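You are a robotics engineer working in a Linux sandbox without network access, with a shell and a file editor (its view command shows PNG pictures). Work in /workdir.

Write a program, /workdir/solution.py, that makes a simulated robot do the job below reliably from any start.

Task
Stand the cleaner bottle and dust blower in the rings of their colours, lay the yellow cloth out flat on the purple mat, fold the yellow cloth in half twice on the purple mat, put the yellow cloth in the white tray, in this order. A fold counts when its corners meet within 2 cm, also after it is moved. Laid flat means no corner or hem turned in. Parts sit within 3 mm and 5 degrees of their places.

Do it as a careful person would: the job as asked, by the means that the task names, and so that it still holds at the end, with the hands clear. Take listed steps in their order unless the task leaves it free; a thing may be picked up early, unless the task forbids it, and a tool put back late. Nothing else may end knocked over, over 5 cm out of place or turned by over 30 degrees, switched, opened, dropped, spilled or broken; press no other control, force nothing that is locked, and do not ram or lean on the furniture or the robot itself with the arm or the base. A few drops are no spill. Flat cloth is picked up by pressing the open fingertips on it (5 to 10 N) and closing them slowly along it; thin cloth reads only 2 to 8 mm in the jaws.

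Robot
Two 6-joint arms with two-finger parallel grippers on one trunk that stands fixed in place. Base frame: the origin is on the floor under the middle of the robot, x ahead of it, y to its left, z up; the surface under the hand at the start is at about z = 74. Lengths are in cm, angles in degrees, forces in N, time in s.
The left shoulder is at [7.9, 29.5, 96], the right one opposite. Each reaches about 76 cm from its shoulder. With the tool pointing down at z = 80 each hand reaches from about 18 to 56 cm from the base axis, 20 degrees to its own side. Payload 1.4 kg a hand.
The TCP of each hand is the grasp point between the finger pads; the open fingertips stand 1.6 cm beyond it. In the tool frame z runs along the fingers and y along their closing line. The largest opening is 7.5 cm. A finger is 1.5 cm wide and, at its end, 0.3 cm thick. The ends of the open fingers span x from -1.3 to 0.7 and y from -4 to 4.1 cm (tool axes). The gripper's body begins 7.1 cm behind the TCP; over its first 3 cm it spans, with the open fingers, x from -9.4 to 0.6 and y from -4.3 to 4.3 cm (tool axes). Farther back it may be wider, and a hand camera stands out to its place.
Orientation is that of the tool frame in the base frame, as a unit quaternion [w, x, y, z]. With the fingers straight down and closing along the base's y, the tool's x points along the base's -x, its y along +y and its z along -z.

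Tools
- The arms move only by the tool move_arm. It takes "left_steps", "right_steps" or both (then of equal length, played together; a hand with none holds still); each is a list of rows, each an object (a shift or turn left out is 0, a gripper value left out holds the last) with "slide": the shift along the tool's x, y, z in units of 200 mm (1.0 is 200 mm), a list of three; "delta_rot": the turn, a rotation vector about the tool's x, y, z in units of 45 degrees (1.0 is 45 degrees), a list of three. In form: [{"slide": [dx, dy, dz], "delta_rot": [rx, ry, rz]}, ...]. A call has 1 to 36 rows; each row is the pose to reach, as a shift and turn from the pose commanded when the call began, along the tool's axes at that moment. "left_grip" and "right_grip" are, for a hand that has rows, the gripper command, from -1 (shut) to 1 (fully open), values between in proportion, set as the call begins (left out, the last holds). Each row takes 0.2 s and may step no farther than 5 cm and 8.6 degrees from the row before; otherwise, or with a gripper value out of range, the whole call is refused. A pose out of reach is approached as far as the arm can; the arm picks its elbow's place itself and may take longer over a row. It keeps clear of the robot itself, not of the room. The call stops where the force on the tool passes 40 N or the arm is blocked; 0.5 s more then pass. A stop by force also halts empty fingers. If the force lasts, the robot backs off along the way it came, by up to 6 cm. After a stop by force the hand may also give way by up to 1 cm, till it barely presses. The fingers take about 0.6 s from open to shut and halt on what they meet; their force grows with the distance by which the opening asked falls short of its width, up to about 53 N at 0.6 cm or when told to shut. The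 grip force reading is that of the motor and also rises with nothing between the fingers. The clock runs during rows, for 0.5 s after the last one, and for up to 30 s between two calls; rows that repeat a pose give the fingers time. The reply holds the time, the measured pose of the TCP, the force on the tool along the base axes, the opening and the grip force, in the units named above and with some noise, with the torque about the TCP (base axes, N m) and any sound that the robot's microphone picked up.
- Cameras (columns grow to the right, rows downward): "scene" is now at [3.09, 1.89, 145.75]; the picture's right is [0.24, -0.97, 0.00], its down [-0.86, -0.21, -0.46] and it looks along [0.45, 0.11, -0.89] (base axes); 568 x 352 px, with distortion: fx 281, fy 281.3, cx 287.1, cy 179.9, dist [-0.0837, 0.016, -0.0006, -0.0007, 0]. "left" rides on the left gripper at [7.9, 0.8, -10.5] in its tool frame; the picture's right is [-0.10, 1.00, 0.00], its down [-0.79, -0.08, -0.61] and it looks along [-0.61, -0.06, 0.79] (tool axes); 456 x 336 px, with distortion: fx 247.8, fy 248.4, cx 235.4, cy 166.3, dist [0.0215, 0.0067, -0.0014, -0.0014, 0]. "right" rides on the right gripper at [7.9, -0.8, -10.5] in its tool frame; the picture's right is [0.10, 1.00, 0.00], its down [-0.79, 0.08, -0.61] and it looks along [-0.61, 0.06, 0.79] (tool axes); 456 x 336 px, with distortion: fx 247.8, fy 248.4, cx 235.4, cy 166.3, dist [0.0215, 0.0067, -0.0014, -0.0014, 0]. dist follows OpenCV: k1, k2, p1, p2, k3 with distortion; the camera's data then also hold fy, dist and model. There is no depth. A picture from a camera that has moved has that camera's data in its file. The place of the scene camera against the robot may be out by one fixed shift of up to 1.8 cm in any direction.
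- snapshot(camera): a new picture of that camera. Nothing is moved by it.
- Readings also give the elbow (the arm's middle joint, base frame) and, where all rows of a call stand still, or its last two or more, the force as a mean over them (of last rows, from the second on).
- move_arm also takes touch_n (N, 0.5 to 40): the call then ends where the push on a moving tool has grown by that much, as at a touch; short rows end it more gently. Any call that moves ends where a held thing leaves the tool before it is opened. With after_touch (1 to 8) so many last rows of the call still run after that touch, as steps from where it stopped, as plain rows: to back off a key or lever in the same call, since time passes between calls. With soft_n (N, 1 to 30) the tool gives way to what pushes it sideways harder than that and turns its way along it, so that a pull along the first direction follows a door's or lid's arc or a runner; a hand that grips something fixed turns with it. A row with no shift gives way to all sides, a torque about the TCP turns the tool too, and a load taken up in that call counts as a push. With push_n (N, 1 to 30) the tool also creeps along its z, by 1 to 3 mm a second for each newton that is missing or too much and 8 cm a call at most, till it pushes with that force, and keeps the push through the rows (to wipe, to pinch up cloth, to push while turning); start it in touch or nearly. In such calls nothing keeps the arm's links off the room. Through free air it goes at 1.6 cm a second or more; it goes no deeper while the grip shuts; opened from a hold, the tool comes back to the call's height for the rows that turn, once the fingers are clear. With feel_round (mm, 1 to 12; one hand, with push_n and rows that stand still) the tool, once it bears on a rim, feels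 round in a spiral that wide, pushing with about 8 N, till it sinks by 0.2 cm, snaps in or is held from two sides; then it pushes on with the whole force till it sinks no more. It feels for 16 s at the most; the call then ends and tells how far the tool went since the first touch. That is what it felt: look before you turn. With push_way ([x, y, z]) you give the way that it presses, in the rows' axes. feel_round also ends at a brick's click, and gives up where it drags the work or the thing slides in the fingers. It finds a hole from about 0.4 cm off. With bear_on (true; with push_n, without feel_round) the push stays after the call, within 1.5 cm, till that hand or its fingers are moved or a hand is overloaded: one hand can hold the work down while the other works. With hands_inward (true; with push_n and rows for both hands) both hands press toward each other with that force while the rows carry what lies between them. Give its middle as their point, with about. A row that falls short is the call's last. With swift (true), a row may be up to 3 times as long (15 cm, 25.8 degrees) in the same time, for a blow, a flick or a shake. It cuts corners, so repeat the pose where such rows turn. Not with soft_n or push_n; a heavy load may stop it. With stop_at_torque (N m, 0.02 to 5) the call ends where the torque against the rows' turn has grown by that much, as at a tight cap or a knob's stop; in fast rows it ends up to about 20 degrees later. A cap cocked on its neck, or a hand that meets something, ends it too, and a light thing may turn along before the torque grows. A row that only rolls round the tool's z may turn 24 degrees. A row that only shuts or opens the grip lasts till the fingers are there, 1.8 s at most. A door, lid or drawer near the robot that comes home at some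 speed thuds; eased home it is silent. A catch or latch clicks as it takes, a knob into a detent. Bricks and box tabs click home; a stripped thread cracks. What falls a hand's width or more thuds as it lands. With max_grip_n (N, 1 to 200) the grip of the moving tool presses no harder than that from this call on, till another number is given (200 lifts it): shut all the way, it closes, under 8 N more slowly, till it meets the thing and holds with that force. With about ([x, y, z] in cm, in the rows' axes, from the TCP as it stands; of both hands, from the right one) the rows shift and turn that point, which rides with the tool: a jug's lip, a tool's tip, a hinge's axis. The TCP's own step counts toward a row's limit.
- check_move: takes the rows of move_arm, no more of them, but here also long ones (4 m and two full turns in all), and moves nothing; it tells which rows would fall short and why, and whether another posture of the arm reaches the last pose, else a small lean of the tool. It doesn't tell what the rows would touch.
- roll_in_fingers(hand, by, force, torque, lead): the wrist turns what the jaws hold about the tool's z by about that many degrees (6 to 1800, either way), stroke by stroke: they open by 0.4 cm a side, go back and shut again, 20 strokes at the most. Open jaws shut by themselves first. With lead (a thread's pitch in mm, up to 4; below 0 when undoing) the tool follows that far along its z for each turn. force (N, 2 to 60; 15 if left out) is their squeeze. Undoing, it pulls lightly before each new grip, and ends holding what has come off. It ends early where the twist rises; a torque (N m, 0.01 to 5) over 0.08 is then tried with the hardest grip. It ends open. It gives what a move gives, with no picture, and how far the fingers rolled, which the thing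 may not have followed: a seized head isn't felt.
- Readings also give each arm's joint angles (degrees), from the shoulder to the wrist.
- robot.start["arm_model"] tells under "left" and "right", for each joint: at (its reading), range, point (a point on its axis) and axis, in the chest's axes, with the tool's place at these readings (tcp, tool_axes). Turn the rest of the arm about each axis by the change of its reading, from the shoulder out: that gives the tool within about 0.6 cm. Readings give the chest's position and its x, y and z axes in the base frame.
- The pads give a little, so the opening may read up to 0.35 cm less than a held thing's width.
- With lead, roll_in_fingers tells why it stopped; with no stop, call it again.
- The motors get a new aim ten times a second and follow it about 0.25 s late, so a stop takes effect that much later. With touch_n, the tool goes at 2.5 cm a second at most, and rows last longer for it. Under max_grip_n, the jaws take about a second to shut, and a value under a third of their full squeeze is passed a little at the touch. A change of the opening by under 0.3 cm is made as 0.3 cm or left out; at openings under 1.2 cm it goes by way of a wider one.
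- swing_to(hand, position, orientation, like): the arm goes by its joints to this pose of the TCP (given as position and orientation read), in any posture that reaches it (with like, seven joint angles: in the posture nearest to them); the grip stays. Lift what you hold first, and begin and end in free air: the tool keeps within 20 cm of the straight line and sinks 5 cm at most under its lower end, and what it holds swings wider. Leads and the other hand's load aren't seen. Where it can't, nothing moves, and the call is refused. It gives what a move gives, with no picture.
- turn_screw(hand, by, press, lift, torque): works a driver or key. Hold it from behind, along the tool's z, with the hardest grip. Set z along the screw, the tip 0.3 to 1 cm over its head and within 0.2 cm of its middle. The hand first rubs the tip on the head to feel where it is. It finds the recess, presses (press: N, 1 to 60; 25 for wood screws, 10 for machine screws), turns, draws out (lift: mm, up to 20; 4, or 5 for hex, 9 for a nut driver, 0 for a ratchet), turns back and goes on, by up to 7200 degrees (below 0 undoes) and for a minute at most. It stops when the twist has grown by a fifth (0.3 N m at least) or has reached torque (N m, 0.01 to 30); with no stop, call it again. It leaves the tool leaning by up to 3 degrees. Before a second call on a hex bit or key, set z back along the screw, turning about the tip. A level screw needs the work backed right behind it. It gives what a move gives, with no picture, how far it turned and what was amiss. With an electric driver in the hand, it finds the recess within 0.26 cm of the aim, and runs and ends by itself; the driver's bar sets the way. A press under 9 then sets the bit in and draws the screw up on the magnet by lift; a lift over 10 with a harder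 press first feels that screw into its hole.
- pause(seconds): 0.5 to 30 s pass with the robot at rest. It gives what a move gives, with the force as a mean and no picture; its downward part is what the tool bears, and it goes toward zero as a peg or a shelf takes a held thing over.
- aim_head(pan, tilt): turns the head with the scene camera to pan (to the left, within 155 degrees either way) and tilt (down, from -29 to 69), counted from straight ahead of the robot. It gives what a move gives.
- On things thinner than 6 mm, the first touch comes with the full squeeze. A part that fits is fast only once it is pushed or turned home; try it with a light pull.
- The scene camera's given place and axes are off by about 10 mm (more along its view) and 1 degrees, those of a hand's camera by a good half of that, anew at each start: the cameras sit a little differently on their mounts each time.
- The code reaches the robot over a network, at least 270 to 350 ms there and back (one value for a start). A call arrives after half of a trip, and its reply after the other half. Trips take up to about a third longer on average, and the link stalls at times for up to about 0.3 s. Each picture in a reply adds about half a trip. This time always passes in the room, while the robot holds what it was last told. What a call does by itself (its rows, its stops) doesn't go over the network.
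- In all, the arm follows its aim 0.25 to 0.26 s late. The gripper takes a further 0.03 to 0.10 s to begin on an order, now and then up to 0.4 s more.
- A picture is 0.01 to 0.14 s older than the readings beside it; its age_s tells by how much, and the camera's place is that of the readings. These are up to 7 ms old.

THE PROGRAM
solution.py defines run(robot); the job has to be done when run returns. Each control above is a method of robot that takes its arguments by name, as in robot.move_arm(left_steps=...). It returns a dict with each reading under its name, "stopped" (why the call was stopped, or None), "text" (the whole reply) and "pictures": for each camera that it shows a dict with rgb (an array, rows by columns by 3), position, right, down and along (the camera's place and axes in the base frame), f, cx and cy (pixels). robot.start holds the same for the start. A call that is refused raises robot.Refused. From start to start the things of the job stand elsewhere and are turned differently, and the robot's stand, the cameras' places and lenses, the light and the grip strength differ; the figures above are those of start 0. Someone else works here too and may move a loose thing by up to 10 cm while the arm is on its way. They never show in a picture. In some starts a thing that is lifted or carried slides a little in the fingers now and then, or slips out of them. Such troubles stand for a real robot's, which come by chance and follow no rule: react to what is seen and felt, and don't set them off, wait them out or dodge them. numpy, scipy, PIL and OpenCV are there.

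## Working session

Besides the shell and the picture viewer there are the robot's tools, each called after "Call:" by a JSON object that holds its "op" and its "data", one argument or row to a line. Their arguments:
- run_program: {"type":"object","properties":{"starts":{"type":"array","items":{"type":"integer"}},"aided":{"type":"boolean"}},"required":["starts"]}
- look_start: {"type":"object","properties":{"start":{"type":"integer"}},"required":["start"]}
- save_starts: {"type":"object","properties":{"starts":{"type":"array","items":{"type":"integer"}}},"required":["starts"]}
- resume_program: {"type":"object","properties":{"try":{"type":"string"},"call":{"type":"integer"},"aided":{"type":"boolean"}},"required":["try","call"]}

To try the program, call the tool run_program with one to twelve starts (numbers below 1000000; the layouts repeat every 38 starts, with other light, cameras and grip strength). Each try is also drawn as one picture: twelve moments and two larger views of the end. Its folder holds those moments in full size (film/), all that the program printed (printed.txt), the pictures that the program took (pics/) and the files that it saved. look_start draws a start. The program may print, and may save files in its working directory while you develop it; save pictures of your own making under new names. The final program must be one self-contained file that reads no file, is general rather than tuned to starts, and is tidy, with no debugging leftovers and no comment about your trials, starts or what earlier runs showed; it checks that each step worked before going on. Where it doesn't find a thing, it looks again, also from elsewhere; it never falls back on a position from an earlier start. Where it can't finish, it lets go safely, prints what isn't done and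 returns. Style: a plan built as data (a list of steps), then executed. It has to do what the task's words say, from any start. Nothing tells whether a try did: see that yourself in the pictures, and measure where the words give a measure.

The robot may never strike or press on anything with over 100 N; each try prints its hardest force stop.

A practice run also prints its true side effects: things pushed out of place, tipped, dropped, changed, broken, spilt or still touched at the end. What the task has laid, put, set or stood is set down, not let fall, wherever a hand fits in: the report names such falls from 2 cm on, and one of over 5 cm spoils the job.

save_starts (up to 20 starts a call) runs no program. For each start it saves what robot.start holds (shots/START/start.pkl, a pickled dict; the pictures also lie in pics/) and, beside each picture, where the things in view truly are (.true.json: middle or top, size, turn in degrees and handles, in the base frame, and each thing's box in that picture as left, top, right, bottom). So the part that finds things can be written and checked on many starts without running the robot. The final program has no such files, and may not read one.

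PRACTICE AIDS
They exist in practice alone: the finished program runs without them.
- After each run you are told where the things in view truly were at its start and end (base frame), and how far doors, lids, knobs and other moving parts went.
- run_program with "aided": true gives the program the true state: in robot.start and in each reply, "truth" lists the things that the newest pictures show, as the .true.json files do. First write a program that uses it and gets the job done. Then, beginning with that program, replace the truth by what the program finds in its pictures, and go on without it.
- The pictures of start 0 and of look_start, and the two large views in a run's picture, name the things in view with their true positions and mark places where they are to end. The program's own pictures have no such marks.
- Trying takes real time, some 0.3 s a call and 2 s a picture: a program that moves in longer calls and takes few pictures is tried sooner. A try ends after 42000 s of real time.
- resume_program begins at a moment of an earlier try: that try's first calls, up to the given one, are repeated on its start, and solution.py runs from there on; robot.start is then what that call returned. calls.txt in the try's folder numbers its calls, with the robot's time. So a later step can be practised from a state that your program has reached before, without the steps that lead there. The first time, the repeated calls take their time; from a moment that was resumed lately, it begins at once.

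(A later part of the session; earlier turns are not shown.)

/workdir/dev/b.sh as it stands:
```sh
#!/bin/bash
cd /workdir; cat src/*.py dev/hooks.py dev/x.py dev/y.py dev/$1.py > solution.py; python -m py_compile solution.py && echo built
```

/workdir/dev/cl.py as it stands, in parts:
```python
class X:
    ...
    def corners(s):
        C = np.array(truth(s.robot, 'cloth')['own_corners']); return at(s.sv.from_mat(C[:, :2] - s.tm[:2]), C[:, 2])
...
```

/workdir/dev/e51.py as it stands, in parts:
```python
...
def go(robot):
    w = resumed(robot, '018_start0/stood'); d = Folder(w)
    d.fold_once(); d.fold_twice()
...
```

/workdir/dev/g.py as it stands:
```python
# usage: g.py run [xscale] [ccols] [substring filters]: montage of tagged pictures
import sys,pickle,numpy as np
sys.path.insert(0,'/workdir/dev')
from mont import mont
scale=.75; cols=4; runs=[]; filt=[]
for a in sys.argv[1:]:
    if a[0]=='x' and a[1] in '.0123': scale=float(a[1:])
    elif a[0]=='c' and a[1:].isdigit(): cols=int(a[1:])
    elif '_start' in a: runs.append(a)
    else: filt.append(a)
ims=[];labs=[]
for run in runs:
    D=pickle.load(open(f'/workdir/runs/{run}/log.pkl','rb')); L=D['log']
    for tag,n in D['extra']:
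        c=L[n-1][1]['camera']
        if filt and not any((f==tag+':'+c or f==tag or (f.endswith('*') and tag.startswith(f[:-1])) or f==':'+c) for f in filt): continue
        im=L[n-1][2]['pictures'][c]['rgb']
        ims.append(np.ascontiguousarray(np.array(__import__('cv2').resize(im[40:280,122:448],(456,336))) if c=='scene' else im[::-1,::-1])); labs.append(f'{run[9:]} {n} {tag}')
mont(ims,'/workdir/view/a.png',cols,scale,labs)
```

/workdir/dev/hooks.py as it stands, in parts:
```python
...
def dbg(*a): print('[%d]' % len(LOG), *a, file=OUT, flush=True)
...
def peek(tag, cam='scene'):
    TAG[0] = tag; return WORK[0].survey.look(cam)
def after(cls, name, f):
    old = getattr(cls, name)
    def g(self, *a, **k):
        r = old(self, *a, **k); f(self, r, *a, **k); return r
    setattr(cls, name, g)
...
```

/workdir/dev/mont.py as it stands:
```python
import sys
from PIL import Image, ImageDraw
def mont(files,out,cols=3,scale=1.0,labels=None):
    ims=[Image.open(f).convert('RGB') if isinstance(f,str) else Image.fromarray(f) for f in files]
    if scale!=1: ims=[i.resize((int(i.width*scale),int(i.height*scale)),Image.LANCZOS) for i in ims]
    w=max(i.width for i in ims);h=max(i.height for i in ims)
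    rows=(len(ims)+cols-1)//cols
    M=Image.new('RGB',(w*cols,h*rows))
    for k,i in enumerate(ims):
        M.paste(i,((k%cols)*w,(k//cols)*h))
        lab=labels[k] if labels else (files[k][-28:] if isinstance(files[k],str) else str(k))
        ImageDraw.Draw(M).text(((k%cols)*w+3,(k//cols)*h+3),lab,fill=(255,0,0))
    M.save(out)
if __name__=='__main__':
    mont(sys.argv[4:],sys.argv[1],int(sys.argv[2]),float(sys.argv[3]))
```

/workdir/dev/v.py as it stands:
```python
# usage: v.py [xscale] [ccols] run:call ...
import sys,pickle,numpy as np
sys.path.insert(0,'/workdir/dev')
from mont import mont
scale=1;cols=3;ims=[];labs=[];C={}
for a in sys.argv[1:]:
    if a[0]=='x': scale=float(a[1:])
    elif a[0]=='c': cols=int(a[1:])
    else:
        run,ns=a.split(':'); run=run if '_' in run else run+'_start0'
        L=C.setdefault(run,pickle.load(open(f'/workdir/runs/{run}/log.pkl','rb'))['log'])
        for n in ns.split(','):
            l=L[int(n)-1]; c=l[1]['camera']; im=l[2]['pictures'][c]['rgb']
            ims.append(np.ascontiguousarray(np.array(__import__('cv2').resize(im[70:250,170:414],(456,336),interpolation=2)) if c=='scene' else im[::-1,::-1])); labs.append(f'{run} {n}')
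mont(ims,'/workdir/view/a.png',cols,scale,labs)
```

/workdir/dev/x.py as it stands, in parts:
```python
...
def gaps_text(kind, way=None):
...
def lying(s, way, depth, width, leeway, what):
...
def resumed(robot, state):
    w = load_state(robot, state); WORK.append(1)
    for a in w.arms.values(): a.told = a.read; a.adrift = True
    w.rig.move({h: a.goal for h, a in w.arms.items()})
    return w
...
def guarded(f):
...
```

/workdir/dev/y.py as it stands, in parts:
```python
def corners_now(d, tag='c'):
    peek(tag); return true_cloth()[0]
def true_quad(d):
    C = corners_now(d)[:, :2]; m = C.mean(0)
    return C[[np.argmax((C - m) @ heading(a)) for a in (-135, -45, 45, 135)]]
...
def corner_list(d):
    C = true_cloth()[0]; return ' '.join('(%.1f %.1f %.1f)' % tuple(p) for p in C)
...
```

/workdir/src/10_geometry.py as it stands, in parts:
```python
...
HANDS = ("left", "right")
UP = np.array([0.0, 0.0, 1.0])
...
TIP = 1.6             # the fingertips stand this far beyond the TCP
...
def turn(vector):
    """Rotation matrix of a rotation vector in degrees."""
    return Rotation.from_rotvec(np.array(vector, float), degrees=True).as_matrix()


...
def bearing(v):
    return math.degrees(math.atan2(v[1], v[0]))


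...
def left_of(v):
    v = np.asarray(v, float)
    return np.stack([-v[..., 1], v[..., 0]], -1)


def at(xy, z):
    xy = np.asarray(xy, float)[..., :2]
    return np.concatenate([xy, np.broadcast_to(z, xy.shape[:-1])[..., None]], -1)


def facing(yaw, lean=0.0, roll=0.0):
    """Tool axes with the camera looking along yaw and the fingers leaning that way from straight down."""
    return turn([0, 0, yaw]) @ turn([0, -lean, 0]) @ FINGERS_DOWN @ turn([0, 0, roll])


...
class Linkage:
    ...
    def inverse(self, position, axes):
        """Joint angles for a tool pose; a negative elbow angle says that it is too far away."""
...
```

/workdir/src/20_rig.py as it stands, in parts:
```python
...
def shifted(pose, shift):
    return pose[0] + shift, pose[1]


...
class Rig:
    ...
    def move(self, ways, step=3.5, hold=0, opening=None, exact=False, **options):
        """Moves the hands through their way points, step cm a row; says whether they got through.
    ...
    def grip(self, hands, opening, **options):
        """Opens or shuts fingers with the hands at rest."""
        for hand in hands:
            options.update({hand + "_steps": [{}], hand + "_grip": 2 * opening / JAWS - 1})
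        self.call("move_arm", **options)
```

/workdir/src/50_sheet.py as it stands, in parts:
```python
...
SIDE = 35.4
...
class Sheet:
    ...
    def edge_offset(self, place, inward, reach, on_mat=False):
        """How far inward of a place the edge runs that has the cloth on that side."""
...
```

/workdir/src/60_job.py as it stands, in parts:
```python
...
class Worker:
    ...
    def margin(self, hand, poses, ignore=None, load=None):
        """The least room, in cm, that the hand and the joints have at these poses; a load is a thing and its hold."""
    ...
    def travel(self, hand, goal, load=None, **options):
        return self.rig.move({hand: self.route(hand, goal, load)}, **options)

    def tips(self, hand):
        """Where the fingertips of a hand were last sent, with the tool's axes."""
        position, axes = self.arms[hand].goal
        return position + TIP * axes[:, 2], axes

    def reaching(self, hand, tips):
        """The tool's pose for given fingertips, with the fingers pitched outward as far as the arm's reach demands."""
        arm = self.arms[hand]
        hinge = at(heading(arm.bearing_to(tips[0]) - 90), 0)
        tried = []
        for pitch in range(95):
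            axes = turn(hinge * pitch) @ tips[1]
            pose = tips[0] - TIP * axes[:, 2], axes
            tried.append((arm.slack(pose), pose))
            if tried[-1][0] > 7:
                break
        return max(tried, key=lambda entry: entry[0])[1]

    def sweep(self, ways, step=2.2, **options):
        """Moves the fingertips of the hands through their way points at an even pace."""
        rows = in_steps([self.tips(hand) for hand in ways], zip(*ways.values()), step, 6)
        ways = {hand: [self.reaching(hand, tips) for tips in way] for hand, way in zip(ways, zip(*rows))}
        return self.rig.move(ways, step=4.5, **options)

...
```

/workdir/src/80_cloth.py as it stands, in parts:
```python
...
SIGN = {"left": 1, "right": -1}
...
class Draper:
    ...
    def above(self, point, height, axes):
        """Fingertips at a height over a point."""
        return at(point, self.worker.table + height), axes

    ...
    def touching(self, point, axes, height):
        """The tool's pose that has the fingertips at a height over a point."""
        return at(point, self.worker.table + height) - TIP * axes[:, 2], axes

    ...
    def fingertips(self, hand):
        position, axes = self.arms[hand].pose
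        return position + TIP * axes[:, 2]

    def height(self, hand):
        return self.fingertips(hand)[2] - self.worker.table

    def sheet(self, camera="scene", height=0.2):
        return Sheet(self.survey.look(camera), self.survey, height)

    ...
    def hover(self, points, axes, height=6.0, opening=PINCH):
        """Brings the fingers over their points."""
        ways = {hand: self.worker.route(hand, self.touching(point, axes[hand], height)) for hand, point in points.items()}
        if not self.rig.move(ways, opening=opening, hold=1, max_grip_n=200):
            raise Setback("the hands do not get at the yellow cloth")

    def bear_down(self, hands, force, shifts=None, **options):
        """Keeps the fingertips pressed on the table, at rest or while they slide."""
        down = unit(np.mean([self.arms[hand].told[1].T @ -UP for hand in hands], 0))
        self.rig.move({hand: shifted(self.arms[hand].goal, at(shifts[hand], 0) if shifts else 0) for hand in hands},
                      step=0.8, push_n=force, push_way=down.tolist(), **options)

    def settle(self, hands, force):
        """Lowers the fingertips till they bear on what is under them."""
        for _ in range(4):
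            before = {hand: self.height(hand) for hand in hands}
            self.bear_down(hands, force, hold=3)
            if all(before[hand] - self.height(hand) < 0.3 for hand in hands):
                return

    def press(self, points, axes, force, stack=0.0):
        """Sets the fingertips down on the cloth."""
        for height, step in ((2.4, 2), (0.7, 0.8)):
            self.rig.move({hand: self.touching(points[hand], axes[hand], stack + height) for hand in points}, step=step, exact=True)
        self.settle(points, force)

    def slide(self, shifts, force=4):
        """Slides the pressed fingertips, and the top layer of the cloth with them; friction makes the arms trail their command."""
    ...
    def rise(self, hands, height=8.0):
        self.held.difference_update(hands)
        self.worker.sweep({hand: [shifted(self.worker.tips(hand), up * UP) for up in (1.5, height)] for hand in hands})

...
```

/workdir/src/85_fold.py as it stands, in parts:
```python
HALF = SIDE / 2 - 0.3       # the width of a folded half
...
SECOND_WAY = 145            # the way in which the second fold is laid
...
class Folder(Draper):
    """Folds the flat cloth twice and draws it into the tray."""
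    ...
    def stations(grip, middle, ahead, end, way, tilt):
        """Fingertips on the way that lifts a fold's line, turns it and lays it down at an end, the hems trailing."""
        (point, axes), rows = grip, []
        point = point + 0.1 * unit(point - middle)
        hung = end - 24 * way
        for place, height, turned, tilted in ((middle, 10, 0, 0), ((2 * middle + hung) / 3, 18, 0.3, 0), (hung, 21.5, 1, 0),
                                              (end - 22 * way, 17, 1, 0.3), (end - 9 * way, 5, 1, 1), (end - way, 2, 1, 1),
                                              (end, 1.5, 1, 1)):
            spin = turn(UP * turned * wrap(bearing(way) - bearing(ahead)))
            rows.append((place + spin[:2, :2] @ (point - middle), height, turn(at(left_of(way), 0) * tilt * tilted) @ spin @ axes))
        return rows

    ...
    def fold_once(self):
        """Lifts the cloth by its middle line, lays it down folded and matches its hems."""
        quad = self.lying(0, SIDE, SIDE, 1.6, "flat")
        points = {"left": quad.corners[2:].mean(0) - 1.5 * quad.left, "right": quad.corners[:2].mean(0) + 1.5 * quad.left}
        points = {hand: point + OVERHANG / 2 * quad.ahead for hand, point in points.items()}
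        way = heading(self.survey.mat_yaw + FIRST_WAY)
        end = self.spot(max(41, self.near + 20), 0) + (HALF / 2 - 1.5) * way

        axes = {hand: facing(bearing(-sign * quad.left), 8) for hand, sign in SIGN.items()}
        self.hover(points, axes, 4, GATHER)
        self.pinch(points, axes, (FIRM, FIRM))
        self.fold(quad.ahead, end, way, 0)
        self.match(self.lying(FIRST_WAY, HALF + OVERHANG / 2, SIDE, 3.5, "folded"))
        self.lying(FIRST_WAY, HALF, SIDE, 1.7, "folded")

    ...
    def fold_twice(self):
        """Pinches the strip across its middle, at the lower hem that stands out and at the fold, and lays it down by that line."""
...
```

View /workdir/view/a.png

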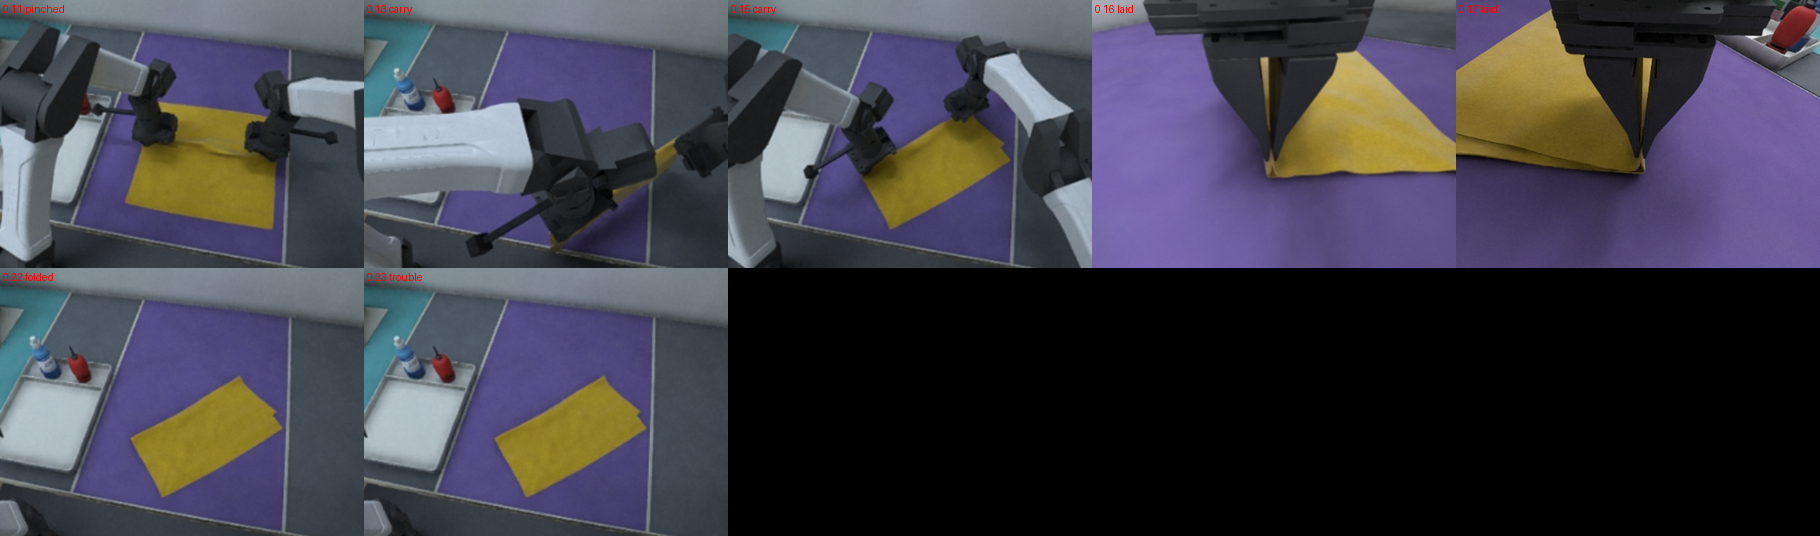

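```bash
cd /workdir && grep -h "corner left\|corner right" runs/052_start*/dbg.txt | sed 's/guess off.*seen off//' | awk '{print $3,$4,$5,$6}' | tr '\n' ';' | cut -c1-1200; echo; cat > dev/e52.py <<'EOF'


def go(robot):
    w = resumed(robot, '018_start0/stood'); d = Folder(w)
    q = d.lying(0, SIDE, SIDE, 1.6, "flat"); C = true_quad(d); dbg('scene off', (q.corners - C).round(2).tolist())
    axes = {hand: facing(bearing(-sign * q.left), 8) for hand, sign in SIGN.items()}
    for name, ks, sx in (('near', (3, 0), 1), ('far', (2, 1), -1)):
        pts = {h: C[k] + SIGN[h] * 1.0 * q.left + sx * 0 * q.ahead for h, k in zip(HANDS, ks)}
        if name == 'far': pts = {h: p - 0 * q.ahead for h, p in pts.items()}
        ax = {h: w.reaching(h, d.above(pts[h], 0, axes[h]))[1] for h in HANDS}
        d.hover(pts, ax, 4, 7.5)
        for stage in ('hover', 'press'):
            if stage == 'press': d.press({h: p + SIGN[h] * 1.5 * q.left for h, p in pts.items()}, ax, 10)
            for h, k in zip(HANDS, ks):
                TAG[0] = stage; s = d.sheet(h, 0.15); i = sx * q.ahead
                try: dbg(name, stage, h, 'seen-true x', np.round([sx * s.edge_offset(C[k] - SIGN[h] * a * q.left, i, 2.5) for a in (2.5, 5)], 2), 'y %.2f' % (-SIGN[h] * s.edge_offset(C[k] + 2 * i, -SIGN[h] * q.left, 2.5)))
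                except Setback: pass
        d.rise(HANDS)
run = guarded(go)
EOF
dev/b.sh e52
```

```text
left [ 0.27 -0.27];right [0.08 0.22] z;left [0.9 0.04] z;right [ 0.03 -0.97];left [0.72 0.13] z;right [ 0.11 -0.19];left [-0.07 -0.2 ];right [-0.48 1.02] z;left [-0.02 -0.1 ];right [-0.7 -0.58] z;left [ 0.16 -0.28];right [-0.96 -0.7 ];left [-0.42 -0.28] z;right [0.48 0.53] z;left [-1.3 0.69] z;right [0.86 0.08] z;left [-1.73 1.22] z;right [0.22 0.29] z;left [-1.4 1.83] z;right [0.49 0.29] z;left [-1.55 1.38] z;right [0.33 0.08] z;left [-1.57 1.65] z;right [0.33 0.5 ];left [-0.04 0.53] z;right [0.67 0.33] z;left [0.21 0.92] z;right [-0.9 0.34] z;left [-0.32 0.79] z;right [0.72 0.38] z;left [0.01 0.84] z;right [ 0.33 -0.44];left [0.32 0.35] z;right [-2.26 0.9 ];left [0.02 1.09] z;right [-2.84 0.31] z;right [0.07 0.14] z;left [0.35 0.13] z;right [-0.61 0.13] z;left [0.34 0.97] z;right [-2.22 0.82] z;left [0.29 0.75] z;left [0.38 0.89] z;left [0.3 0.75] z;left [0.25 0.75] z;left [0.25 0.75] z;left [0.3 0.76] z;left [0.27 0.74] z;left [0.29 0.75] z;left [0.28 0.77] z;left [0.25 0.73] z;left [0.36 0.84] z;left [0.31 0.74] z;left [-0.52 0.18] z;right [-0.35 0.1 ];left [0.42 1.42] z;right [-1.12 0.14] z;left [ 0.3 -0.28];right [-0.08 0.43] z;left [-0.08 -0.62] z;right [-1.64 0.03] z;left [

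built
```

Call:
{"op": "resume_program", "data": {
  "try": "025_start0",
  "call": 169,
  "aided": true
}}

```text
start 0: the program ran to its end; ended at 385 s after 24 calls; force stops 0; side effects: none; picture: runs/084_start0/film.png
truly, at the start (base frame, cm): blue screen cleaner bottle middle [42.9, 16.1, 81.2], turned -69.0 degrees; red dust blower middle [60.9, 7.5, 80.4], turned 2.0 degrees; yellow cloth middle [43.9, -23.8, 75.8], its own corners [[37.6, -19.3, 74.1], [36.0, -30.8, 74.1], [51.3, -24.1, 74.1], [43.5, -15.6, 74.5]], 25% lying open; purple mat top [54.6, 8.6, 74.0], turned -90.0 degrees; white tray top [36.8, 46.9, 74.4], turned -90.0 degrees; white tray middle [40.6, 46.9, 75.8], turned -90.0 degrees
truly, at the end (base frame, cm): blue screen cleaner bottle middle [53.0, 51.9, 81.6], turned -22.0 degrees; yellow cloth middle [43.5, 4.2, 74.1], its own corners [[25.7, 22.1, 74.1], [61.1, 21.8, 74.2], [61.4, -13.4, 74.4], [25.7, -13.5, 74.6]], 99% lying open; purple mat top [54.6, 8.6, 74.0], turned -90.0 degrees; white tray middle [40.6, 46.9, 75.8], turned -90.0 degrees
```

```bash
cd /workdir && grep -v "^\[[0-9]*\]   <" runs/084_start0/dbg.txt | cut -c1-200; python dev/v.py x1.4 c3 083:11,16,17
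```

```text
[3]    lying flat sides [35.8 35.3 35.4 36. ] ragged 0.5 blunt 0.4 mid [42.3  0.2] yaw 1
[4] scene off [[0.15, -0.38], [0.26, 0.17], [-0.15, 0.25], [-0.12, -0.01]]
[6] near hover left seen-true x [0.18 0.22] y -0.55
[7] near hover right seen-true x [-0.17 -0.09] y 0.03
[12] near press left seen-true x [0.22 0.28] y -0.50
[13] near press right seen-true x [-0.15 -0.07] y -0.04
[16] far hover left seen-true x [0.4  0.36] y 0.15
[17] far hover right seen-true x [0.71 0.92] y -0.09
[22] far press left seen-true x [0.4  0.35] y 0.29
[23] far press right seen-true x [0.32 0.54] y -0.29
[24] == END t=385
```

View /workdir/view/a.png

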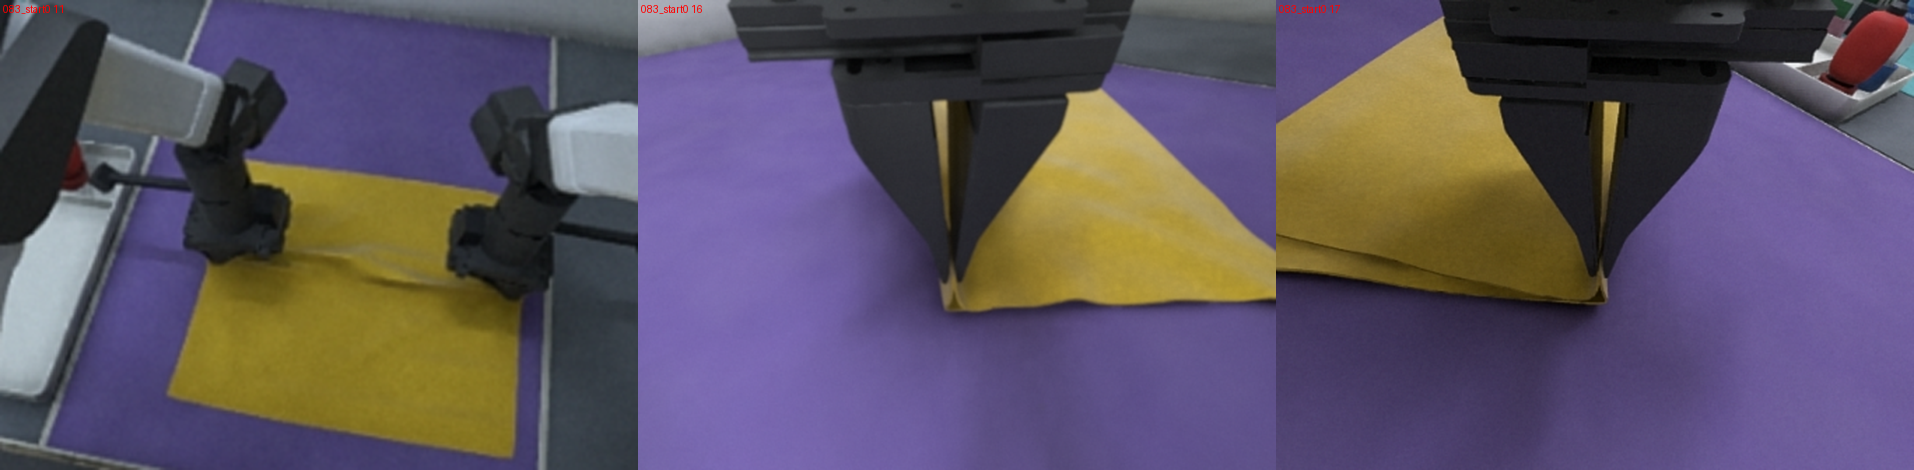

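```bash
cd /workdir && grep -H "hanging\|<hang>\|far-near" runs/0[5-8]*/dbg.txt | sed 's/runs.//; s/_start0.dbg.txt//; s/t=[0-9]* open [0-9.]* //; s/sides.*//' | cut -c1-150; python - <<'EOF'
import pickle,cv2,numpy as np
L=pickle.load(open('/workdir/runs/082_start0/log.pkl','rb'))['log']
a=L[26][2]['pictures']['right']['rgb'][::-1,::-1][150:336]; b=L[23][2]['pictures']['right']['rgb'][::-1,::-1][150:260]
im=np.vstack([cv2.resize(np.ascontiguousarray(x),None,fx=4,fy=4,interpolation=cv2.INTER_CUBIC) for x in (a,b)])
cv2.imwrite('/workdir/view/a.png',im[...,::-1])
EOF
```

```text
056:[13]   <hang> top 21.8 (56.8 20.7 4.7) (58.9 20.5 4.9) (57.3 -14.3 4.4) (54.9 -13.1 4.5) 
056:[13] hanging [[56.8, 20.7, 4.7], [58.9, 20.5, 4.9], [57.3, -14.3, 4.4], [54.9, -13.1, 4.5]]
057:[13]   <hang> top 22.0 (24.8 21.2 4.4) (27.0 21.0 4.4) (25.6 -13.9 4.4) (23.3 -12.6 4.8) 
057:[13] hanging [[24.8, 21.2, 4.4], [27.0, 21.0, 4.4], [25.6, -13.9, 4.4], [23.3, -12.6, 4.8]]
060:[23]   <hang> top 21.9 (59.0 21.6 6.3) (62.4 19.4 4.4) (57.9 -14.6 4.8) (55.3 -12.1 4.6) 
060:[23] hanging [[59.0, 21.6, 6.3], [62.4, 19.4, 4.4], [57.9, -14.6, 4.8], [55.3, -12.1, 4.6]]
062:[23]   <hang> top 21.9 (45.3 -8.8 2.7) (44.1 -6.3 4.1) (46.7 -11.3 4.0) (45.3 -9.5 3.0) 
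064:[74]   <hang> top 22.1 (54.5 22.3 8.1) (58.5 19.5 3.0) (57.7 -15.1 6.9) (54.8 -11.5 2.9) 
064:[74] hanging [[54.5, 22.3, 8.1], [58.5, 19.5, 3.0], [57.7, -15.1, 6.9], [54.8, -11.5, 2.9]]
066:[10] pinch left gap 0.22 far-near 0.52 right gap 0.58 far-near -0.24
066:[12]   <hang> top 21.7 (56.5 22.4 5.4) (58.5 21.0 4.3) (57.9 -14.1 4.1) (56.6 -13.2 4.0) 
066:[12] hanging [[56.5, 22.4, 5.4], [58.5, 21.0, 4.3], [57.9, -14.1, 4.1], [56.6, -13.2, 4.0]]
066:[40]   <hang> top 22.0 (46.2 -8.7 0.1) (44.7 -5.5 6.9) (45.2 -11.8 3.8) (46.4 -10.3 2.9) 
069:[18]   <hang> top 22.3 (49.0 21.1 9.2) (60.4 22.4 8.8) (56.7 -11.9 3.1) (53.7 -13.3 5.4) 
069:[18] hanging [[49.0, 21.1, 9.2], [60.4, 22.4, 8.8], [56.7, -11.9, 3.1], [53.7, -13.3, 5.4]] [0.23, 0.13]
069:[52]   <hang> top 4.5 (41.7 21.2 0.2) (47.3 20.2 0.2) (49.0 -12.9 0.3) (42.5 -13.8 0.1) 
070:[9] pinch left gap 0.20 far-near -1.70 right gap 0.22 far-near -2.79
070:[11]   <hang> top 21.4 (56.3 22.5 3.7) (58.0 20.8 5.3) (57.8 -14.3 5.6) (55.8 -13.1 2.2) 
070:[11] hanging [[56.3, 22.5, 3.7], [58.0, 20.8, 5.3], [57.8, -14.3, 5.6], [55.8, -13.1, 2.2]]
077:[28]   <hang> top 24.1 (43.6 -11.0 4.5) (43.1 -14.6 4.2) (42.7 -15.2 4.2) (44.2 -15.5 6.5) 
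078:[23]   <hang> top 21.3 (36.8 -8.2 3.0) (37.4 -11.0 2.4) (37.2 -12.3 2.0) (38.5 -12.7 6.0) 
079:[23]   <hang> top 21.7 (36.0 -9.6 4.4) (36.8 -9.8 4.3) (37.0 -10.2 3.6) (37.6 -11.8 7.4) 
```

View /workdir/view/a.png

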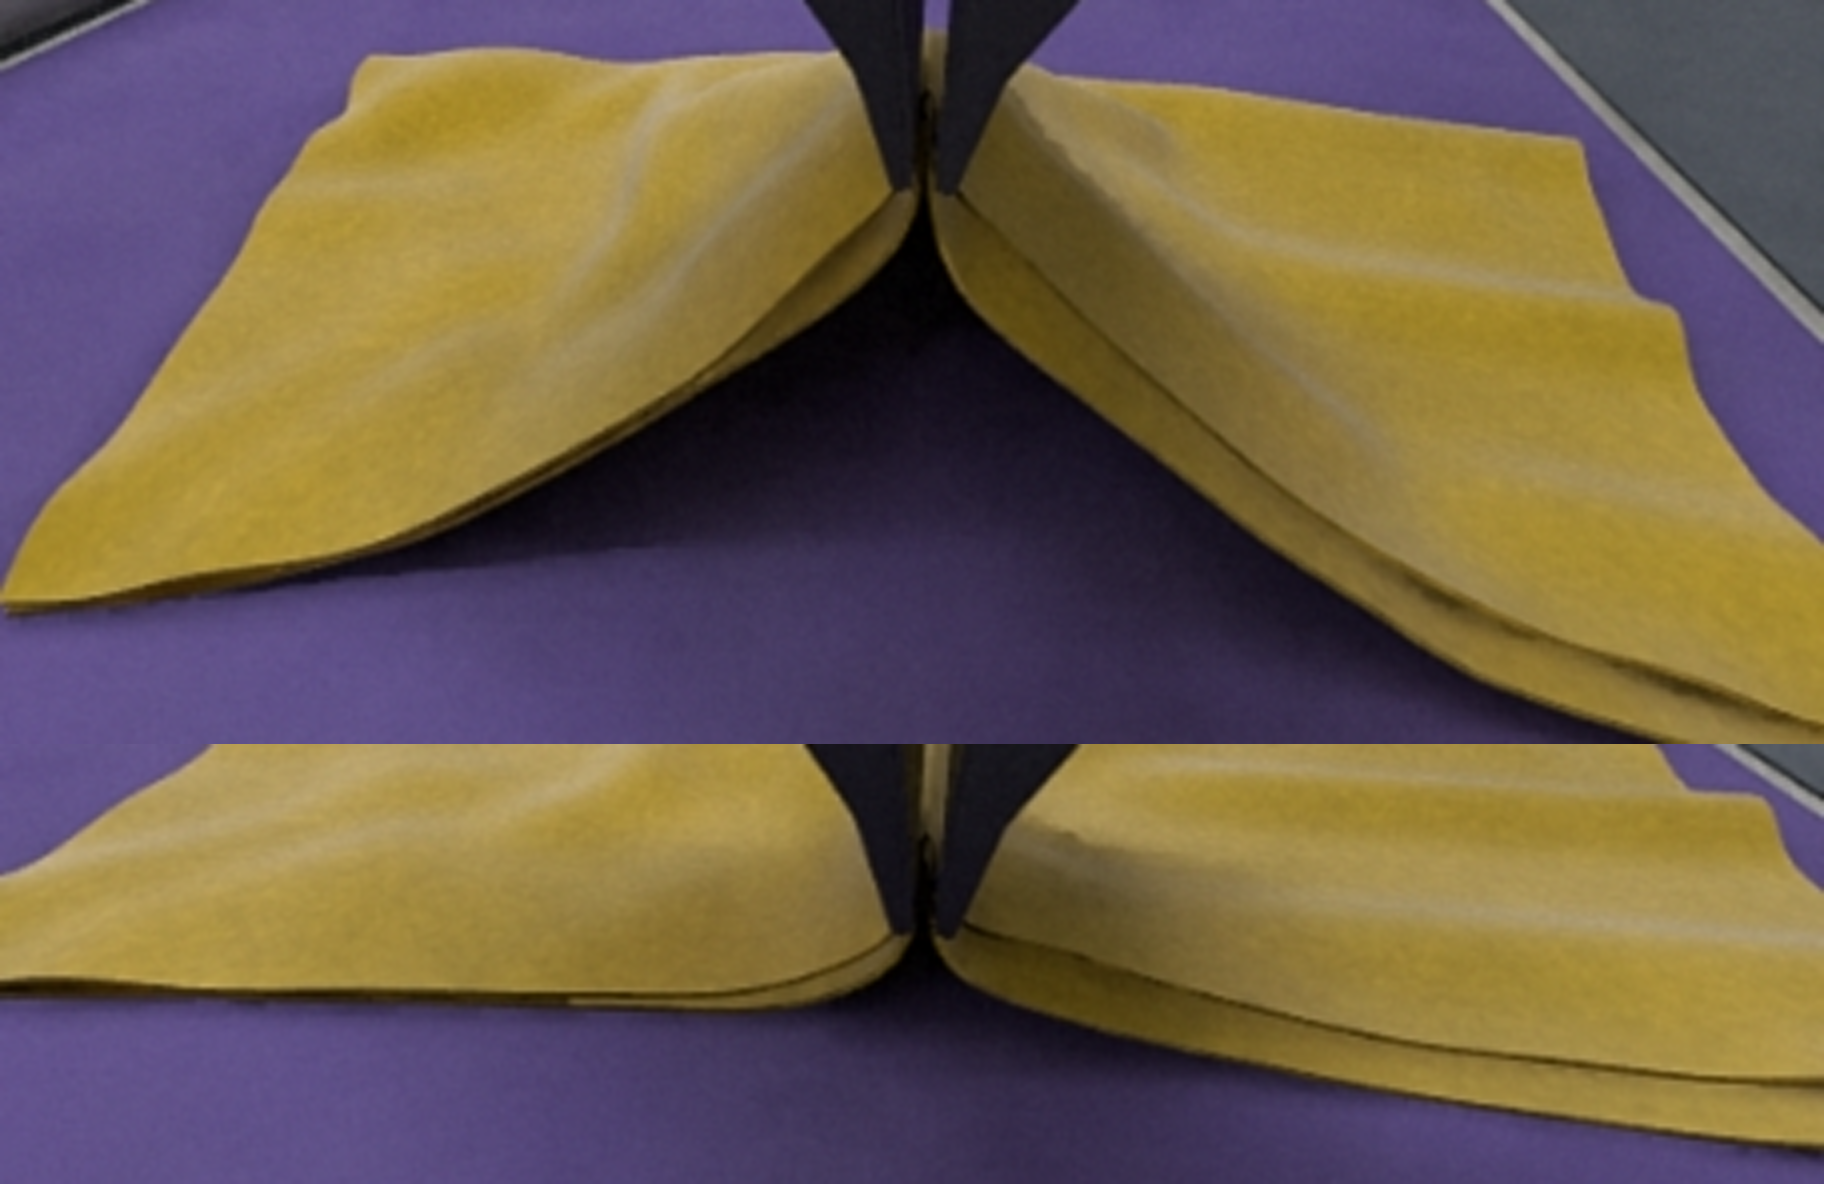

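```bash
cd /workdir && python - <<'EOF'
s=open('src/60_job.py').read()
s=s.replace('''        """The tool's pose for given fingertips, with the fingers pitched outward as far as the arm's reach demands."""''','''        """The tool's pose for given fingertips, pitched outward and turned back as far as the arm's reach and wrist demand."""''')
s=s.replace('''            axes = turn(hinge * pitch) @ tips[1]
''','''            axes = turn(hinge * pitch) @ tips[1]
            roll = arm.linkage.inverse(tips[0] - TIP * axes[:, 2], axes)[5] - arm.offsets[5]
            axes = axes @ turn(UP * arm.linkage.sign * (np.clip(roll, *(arm.linkage.limits[5] + [7.5, -7.5])) - roll))
''')
open('src/60_job.py','w').write(s)
s=open('src/85_fold.py').read()
s=s.replace("hung = end - 24 * way","hung = end - 22 * way").replace("(end - 22 * way, 17, 1, 0.3), (end - 9 * way, 5, 1, 1)","(end - 21 * way, 17, 1, 0.3), (end - 8.5 * way, 5, 1, 1)").replace("max(41, self.near + 20)","max(42, self.near + 19.5)")
open('src/85_fold.py','w').write(s)
EOF
cat > dev/w.py <<'EOF'


def _carry(s, r, ways, **k):
    peek('carry'); dbg('   carried', corner_list(s), [s.arms[h].gap for h in HANDS])
    if k.get('hold') == 1:
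        for h in HANDS: peek('laid', h)
after(Folder, 'carry', _carry)
def _press(s, r, points, axes, force, stack=0):
    if len(points) == 1:
        for h in points: peek('down', h); dbg('   down', h, (s.fingertips(h)[:2] - points[h]).round(2), 'h %.2f' % s.height(h))
after(Folder, 'press', _press)
after(Folder, 'pinch_layers', lambda s, r, h, *a: (peek('shut', h), peek('shut'), dbg('   shut', s.arms[h].gap, gaps_text(1))))
EOF
cat > dev/e53.py <<'EOF'
OVERHANG = 0
def match(self, quad):
    way = quad.ahead; C = corners_now(self)
    ends = {hand: quad.corners[k] - 3 * SIGN[hand] * quad.left for hand, k in (("left", 3), ("right", 0))}
    points = {hand: ends[hand] + 13.5 * way - 2 * sign * quad.left for hand, sign in SIGN.items()}
    axes = {hand: self.worker.reaching(hand, self.above(points[hand] + 4 * way, 0, facing(bearing(-quad.left), 8)))[1] for hand in HANDS}
    self.hover(points, axes, 3.5, opening=0); self.press(points, axes, 4, 0.3); p0 = {h: self.fingertips(h)[:2] for h in HANDS}
    for _ in range(16):
        C = corners_now(self); past = {'left': (C[0, :2] - C[1, :2]) @ way, 'right': (C[3, :2] - C[2, :2]) @ way}
        dbg('   pull', *['%s %.2f past %.2f' % (h, (self.fingertips(h)[:2] - p0[h]) @ way, past[h]) for h in HANDS], gaps_text(1, way))
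        if min(past.values()) > 0.55: break
        self.bear_down(HANDS, 4, {hand: 0.4 * way * (past[hand] <= 0.55) for hand in HANDS}, hold=1)
    self.rise(HANDS, 5)
Folder.match = match
def go(robot):
    w = resumed(robot, '018_start0/stood'); d = Folder(w)
    d.fold_once(); d.fold_twice()
run = guarded(go)
EOF
sed -i 's#dev/y.py dev/$1.py#dev/y.py ${2:+dev/$2.py} dev/$1.py#' dev/b.sh; dev/b.sh e53 w
```

```text
built
```

Call:
{"op": "resume_program", "data": {
  "try": "025_start0",
  "call": 169,
  "aided": true
}}

```text
start 0: the program ran to its end; ended at 482 s after 71 calls; force stops 0; side effects: none; picture: runs/085_start0/film.png
truly, at the start (base frame, cm): blue screen cleaner bottle middle [42.9, 16.1, 81.2], turned -69.0 degrees; red dust blower middle [60.9, 7.5, 80.4], turned 2.0 degrees; yellow cloth middle [43.9, -23.8, 75.8], its own corners [[37.6, -19.3, 74.1], [36.0, -30.8, 74.1], [51.3, -24.1, 74.1], [43.5, -15.6, 74.5]], 25% lying open; purple mat top [54.6, 8.6, 74.0], turned -90.0 degrees; white tray top [36.8, 46.9, 74.4], turned -90.0 degrees; white tray middle [40.6, 46.9, 75.8], turned -90.0 degrees
truly, at the end (base frame, cm): blue screen cleaner bottle middle [53.0, 51.9, 81.6], turned -22.0 degrees; red dust blower middle [53.1, 42.1, 80.8], turned 39.0 degrees; yellow cloth middle [48.1, 3.9, 74.7], its own corners [[50.1, -6.9, 74.1], [50.7, -7.4, 74.4], [50.0, -8.7, 74.6], [50.3, -7.4, 75.4]], 26% lying open; purple mat top [54.6, 8.6, 74.0], turned -90.0 degrees; white tray top [36.8, 46.9, 74.4], turned -90.0 degrees; white tray middle [40.6, 46.9, 75.8], turned -90.0 degrees
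```

```bash
cd /workdir && grep -v "^\[[0-9]*\]   <" runs/085_start0/dbg.txt | cut -c1-200; python dev/g.py 085_start0 x.8 c5 carry folded down shut laid folded_twice trouble
```

```text
[1] -- fold_once () t=354
[3]    lying flat sides [35.8 35.3 35.4 36. ] ragged 0.5 blunt 0.4 mid [42.3  0.2] yaw 1
[10]    pinched left [42.1 16.5] yaw -90 lean 8 gap 0.28 right [ 42.5 -16.2] yaw 90 lean 8 gap 0.22
[11]    held left gap 0.28 +[15.6 37.8] -[14.9 37.1] right gap 0.22 +[37.3 15.8] -[37.8 16.3]
[13]    carried (17.5 6.3 7.1) (19.8 6.8 5.4) (43.9 -18.9 5.7) (42.5 -19.0 5.7) [0.28, 0.22]
[15]    carried (23.5 12.7 0.4) (23.2 11.2 0.1) (48.0 -14.6 0.3) (47.2 -14.1 1.0) [0.28, 0.22]
[22]    lying folded sides [17.7 35.3 17.6 36.5] ragged 0.7 blunt 1.0 mid [41.5  0.4] yaw 45
[22] == rough1 max 1.46  L 1.46 (1.2 0.8 0.3) R 1.24 (-0.3 1.0 0.7)
[29]    pull left 0.00 past 1.20 right 0.00 past -0.15 max 1.46  L 1.46 (1.2 0.8 0.3) R 1.28 (-0.1 1.0 0.8)
[31]    pull left 0.02 past 1.13 right 0.21 past -0.01 max 1.37  L 1.37 (1.1 0.7 0.3) R 1.27 (-0.0 1.0 0.8)
[33]    pull left 0.02 past 0.99 right 0.53 past 0.35 max 1.33  L 1.18 (1.0 0.6 0.3) R 1.33 (0.3 0.9 0.9)
[35]    pull left 0.02 past 0.85 right 1.01 past 0.77 max 1.35  L 0.94 (0.8 0.3 0.3) R 1.35 (0.8 0.6 0.9)
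[38]    lying folded sides [18.  35.8 17.6 36. ] ragged 0.6 blunt 0.8 mid [41.7  0.3] yaw 45
[38] == FOLD1 max 1.35  L 0.94 (0.8 0.3 0.3) R 1.35 (0.8 0.6 0.9)
[38] -- fold_twice () t=423
[39]    lying folded sides [18.  35.8 17.6 36. ] ragged 0.6 blunt 0.7 mid [41.7  0.3] yaw 45
[46]    down right [0.08 0.18] h 0.10
[49]    shut 0.73 max 1.29  L 1.05 (0.8 0.6 0.3) R 1.29 (0.9 0.1 0.9)
[56]    down left [ 0.07 -0.13] h 0.32
[59]    shut 0.22 max 1.36  L 1.19 (1.1 0.5 0.2) R 1.36 (1.1 0.3 0.7)
[60]    held left gap 0.22 +[22.  22.3] -[22.8 21.8] right gap 0.71 +[16.3 15.8] -[16.5 16.1]
[62]    carried (51.7 -10.8 5.2) (54.9 -11.8 4.7) (54.6 -13.2 4.7) (55.6 -12.2 5.2) [0.22, 0.29]
[64]    carried (48.8 -7.1 0.1) (49.4 -7.6 0.4) (48.7 -8.9 0.6) (49.0 -7.6 1.4) [0.22, 0.28]
[71]    lying folded twice sides [17.4 17.6 18.3 18.7] ragged 0.8 blunt 1.0 mid [47.4 -0.2] yaw 142
[71] == FOLD2 max 1.87 (0.2 0.1 1.4) (-1.1 -0.4 0.6) (0.4 -0.2 0.4) (0.5 0.5 0.1)
[71] == END t=481
```

View /workdir/view/a.png

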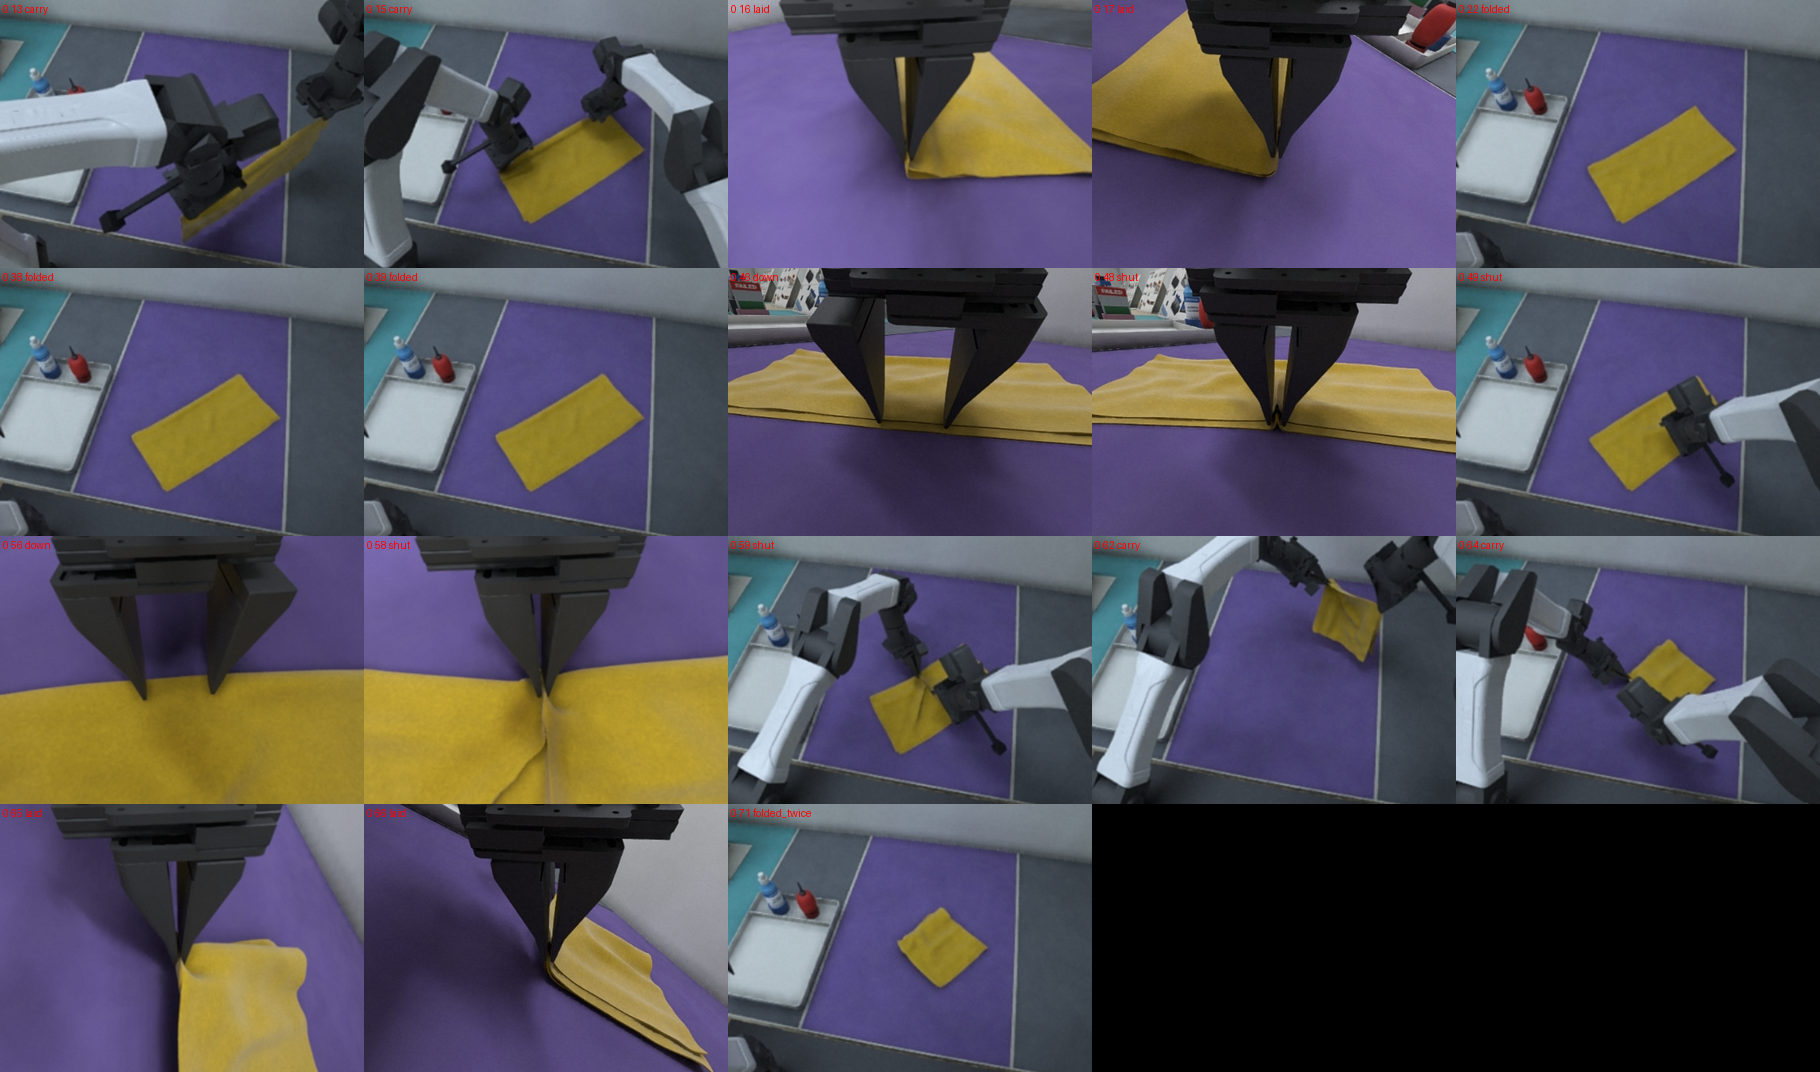

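```bash
cd /workdir && cat >> dev/w.py <<'EOF'
def scoop(d, q, tilt=55, opening=3.5, slide=3.8, force=3, side=1):
    w, h = d.worker, 'left'; way = q.ahead; edge = q.corners[1:3].mean(0)
    axes = turn(at(left_of(way), 0) * tilt) @ facing(bearing(way) - 90 * side, 0)
    low = axes[:, 1] * -np.sign(axes[2, 1]) * (opening / 2 + 0.3)
    pose = lambda p, z: (d.touching(p, axes, z)[0] - low, axes)
    dbg('margin', w.margin(h, [pose(edge + 1.5 * way, 0)]))
    w.travel(h, pose(edge + 2 * way, 4), opening=opening, hold=1, max_grip_n=200); peek('over', h)
    d.rig.move({h: pose(edge + 1.5 * way, 0.8)}, step=1, exact=True); d.settle([h], force); peek('down', h)
    dbg('low tip', (d.fingertips(h) + low - at(edge, w.table)).round(2))
    for k in range(2):
        d.slide({h: -slide / 2 * way}, force); peek('slid', h); peek('slid'); dbg('low tip %.2f' % ((d.fingertips(h) + low)[:2] - edge).dot(way), corner_list(d))
    d.rig.grip([h], 0); peek('shut', h); peek('shut'); dbg('gap', d.arms[h].gap, gaps_text(2)); return axes
EOF
cat > dev/e54.py <<'EOF'
def go(robot):
    w = resumed(robot, '018_start0/stood'); d = Folder(w)
    q = d.lying(SECOND_WAY, HALF, HALF, 2.2, "folded twice"); dbg(corner_list(d))
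    axes = scoop(d, q)
    w.sweep({'left': [shifted(w.tips('left'), 3 * UP)]}); peek('up', 'left'); dbg('gap', d.arms['left'].gap)
run = guarded(go)
EOF
dev/b.sh e54 w; tail -2 runs/085_start0/calls.txt | cut -c1-100
```

```text
built
239 481.0 s move_arm
240 481.4 s snapshot
```

Call:
{"op": "resume_program", "data": {
  "try": "085_start0",
  "call": 239,
  "aided": true
}}

```text
start 0: the program ran to its end; ended at 504 s after 20 calls; force stops 2, the hardest at 40 N; side effects: clean cloth is still touched; picture: runs/086_start0/film.png
truly, at the start (base frame, cm): blue screen cleaner bottle middle [42.9, 16.1, 81.2], turned -69.0 degrees; red dust blower middle [60.9, 7.5, 80.4], turned 2.0 degrees; yellow cloth middle [43.9, -23.8, 75.8], its own corners [[37.6, -19.3, 74.1], [36.0, -30.8, 74.1], [51.3, -24.1, 74.1], [43.5, -15.6, 74.5]], 25% lying open; purple mat top [54.6, 8.6, 74.0], turned -90.0 degrees; white tray top [36.8, 46.9, 74.4], turned -90.0 degrees; white tray middle [40.6, 46.9, 75.8], turned -90.0 degrees
truly, at the end (base frame, cm): yellow cloth middle [47.7, 4.1, 75.9], its own corners [[49.2, -6.4, 74.1], [49.9, -7.0, 74.4], [49.1, -8.3, 74.5], [49.5, -7.1, 75.3]], 24% lying open; purple mat top [54.6, 8.6, 74.0], turned -90.0 degrees; white tray middle [40.6, 46.9, 75.8], turned -90.0 degrees
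```

```bash
cd /workdir && grep -v "^\[[0-9]*\]   <" runs/086_start0/dbg.txt | cut -c1-200; python dev/g.py 086_start0 x1 c4 :left slid:scene
```

```text
[2]    lying folded twice sides [17.4 17.7 18.3 18.6] ragged 0.8 blunt 1.0 mid [47.4 -0.2] yaw 142
[2] (48.8 -7.1 0.1) (49.4 -7.6 0.4) (48.7 -8.9 0.6) (49.0 -7.6 1.4)
[2] margin 0.36068217851234863
[8] low tip [-1.07  0.56 -0.17]
[9]    STOPPED stopped in row 3 (left hand): the force on the tool passed its limit at 40 N (the readings are from after the stop); the commanded pose is now the mea
[10]    STOPPED stopped in row 3 (left hand): the force on the tool passed its limit at 40 N (the readings are from after the stop); the commanded pose is now the mea
[12] low tip -0.54 (48.8 -7.1 0.1) (49.4 -7.6 0.4) (48.7 -8.9 0.6) (49.0 -7.6 1.4)
[15] low tip -2.93 (48.8 -7.1 0.1) (49.4 -7.6 0.4) (48.7 -8.9 0.6) (49.1 -7.6 1.4)
[18] gap 0.37 max 2.04 (0.1 0.1 1.3) (-1.1 -0.4 0.5) (0.4 -0.2 0.4) (0.6 0.6 0.1)
[20] gap 0.37
[20] == END t=503
```

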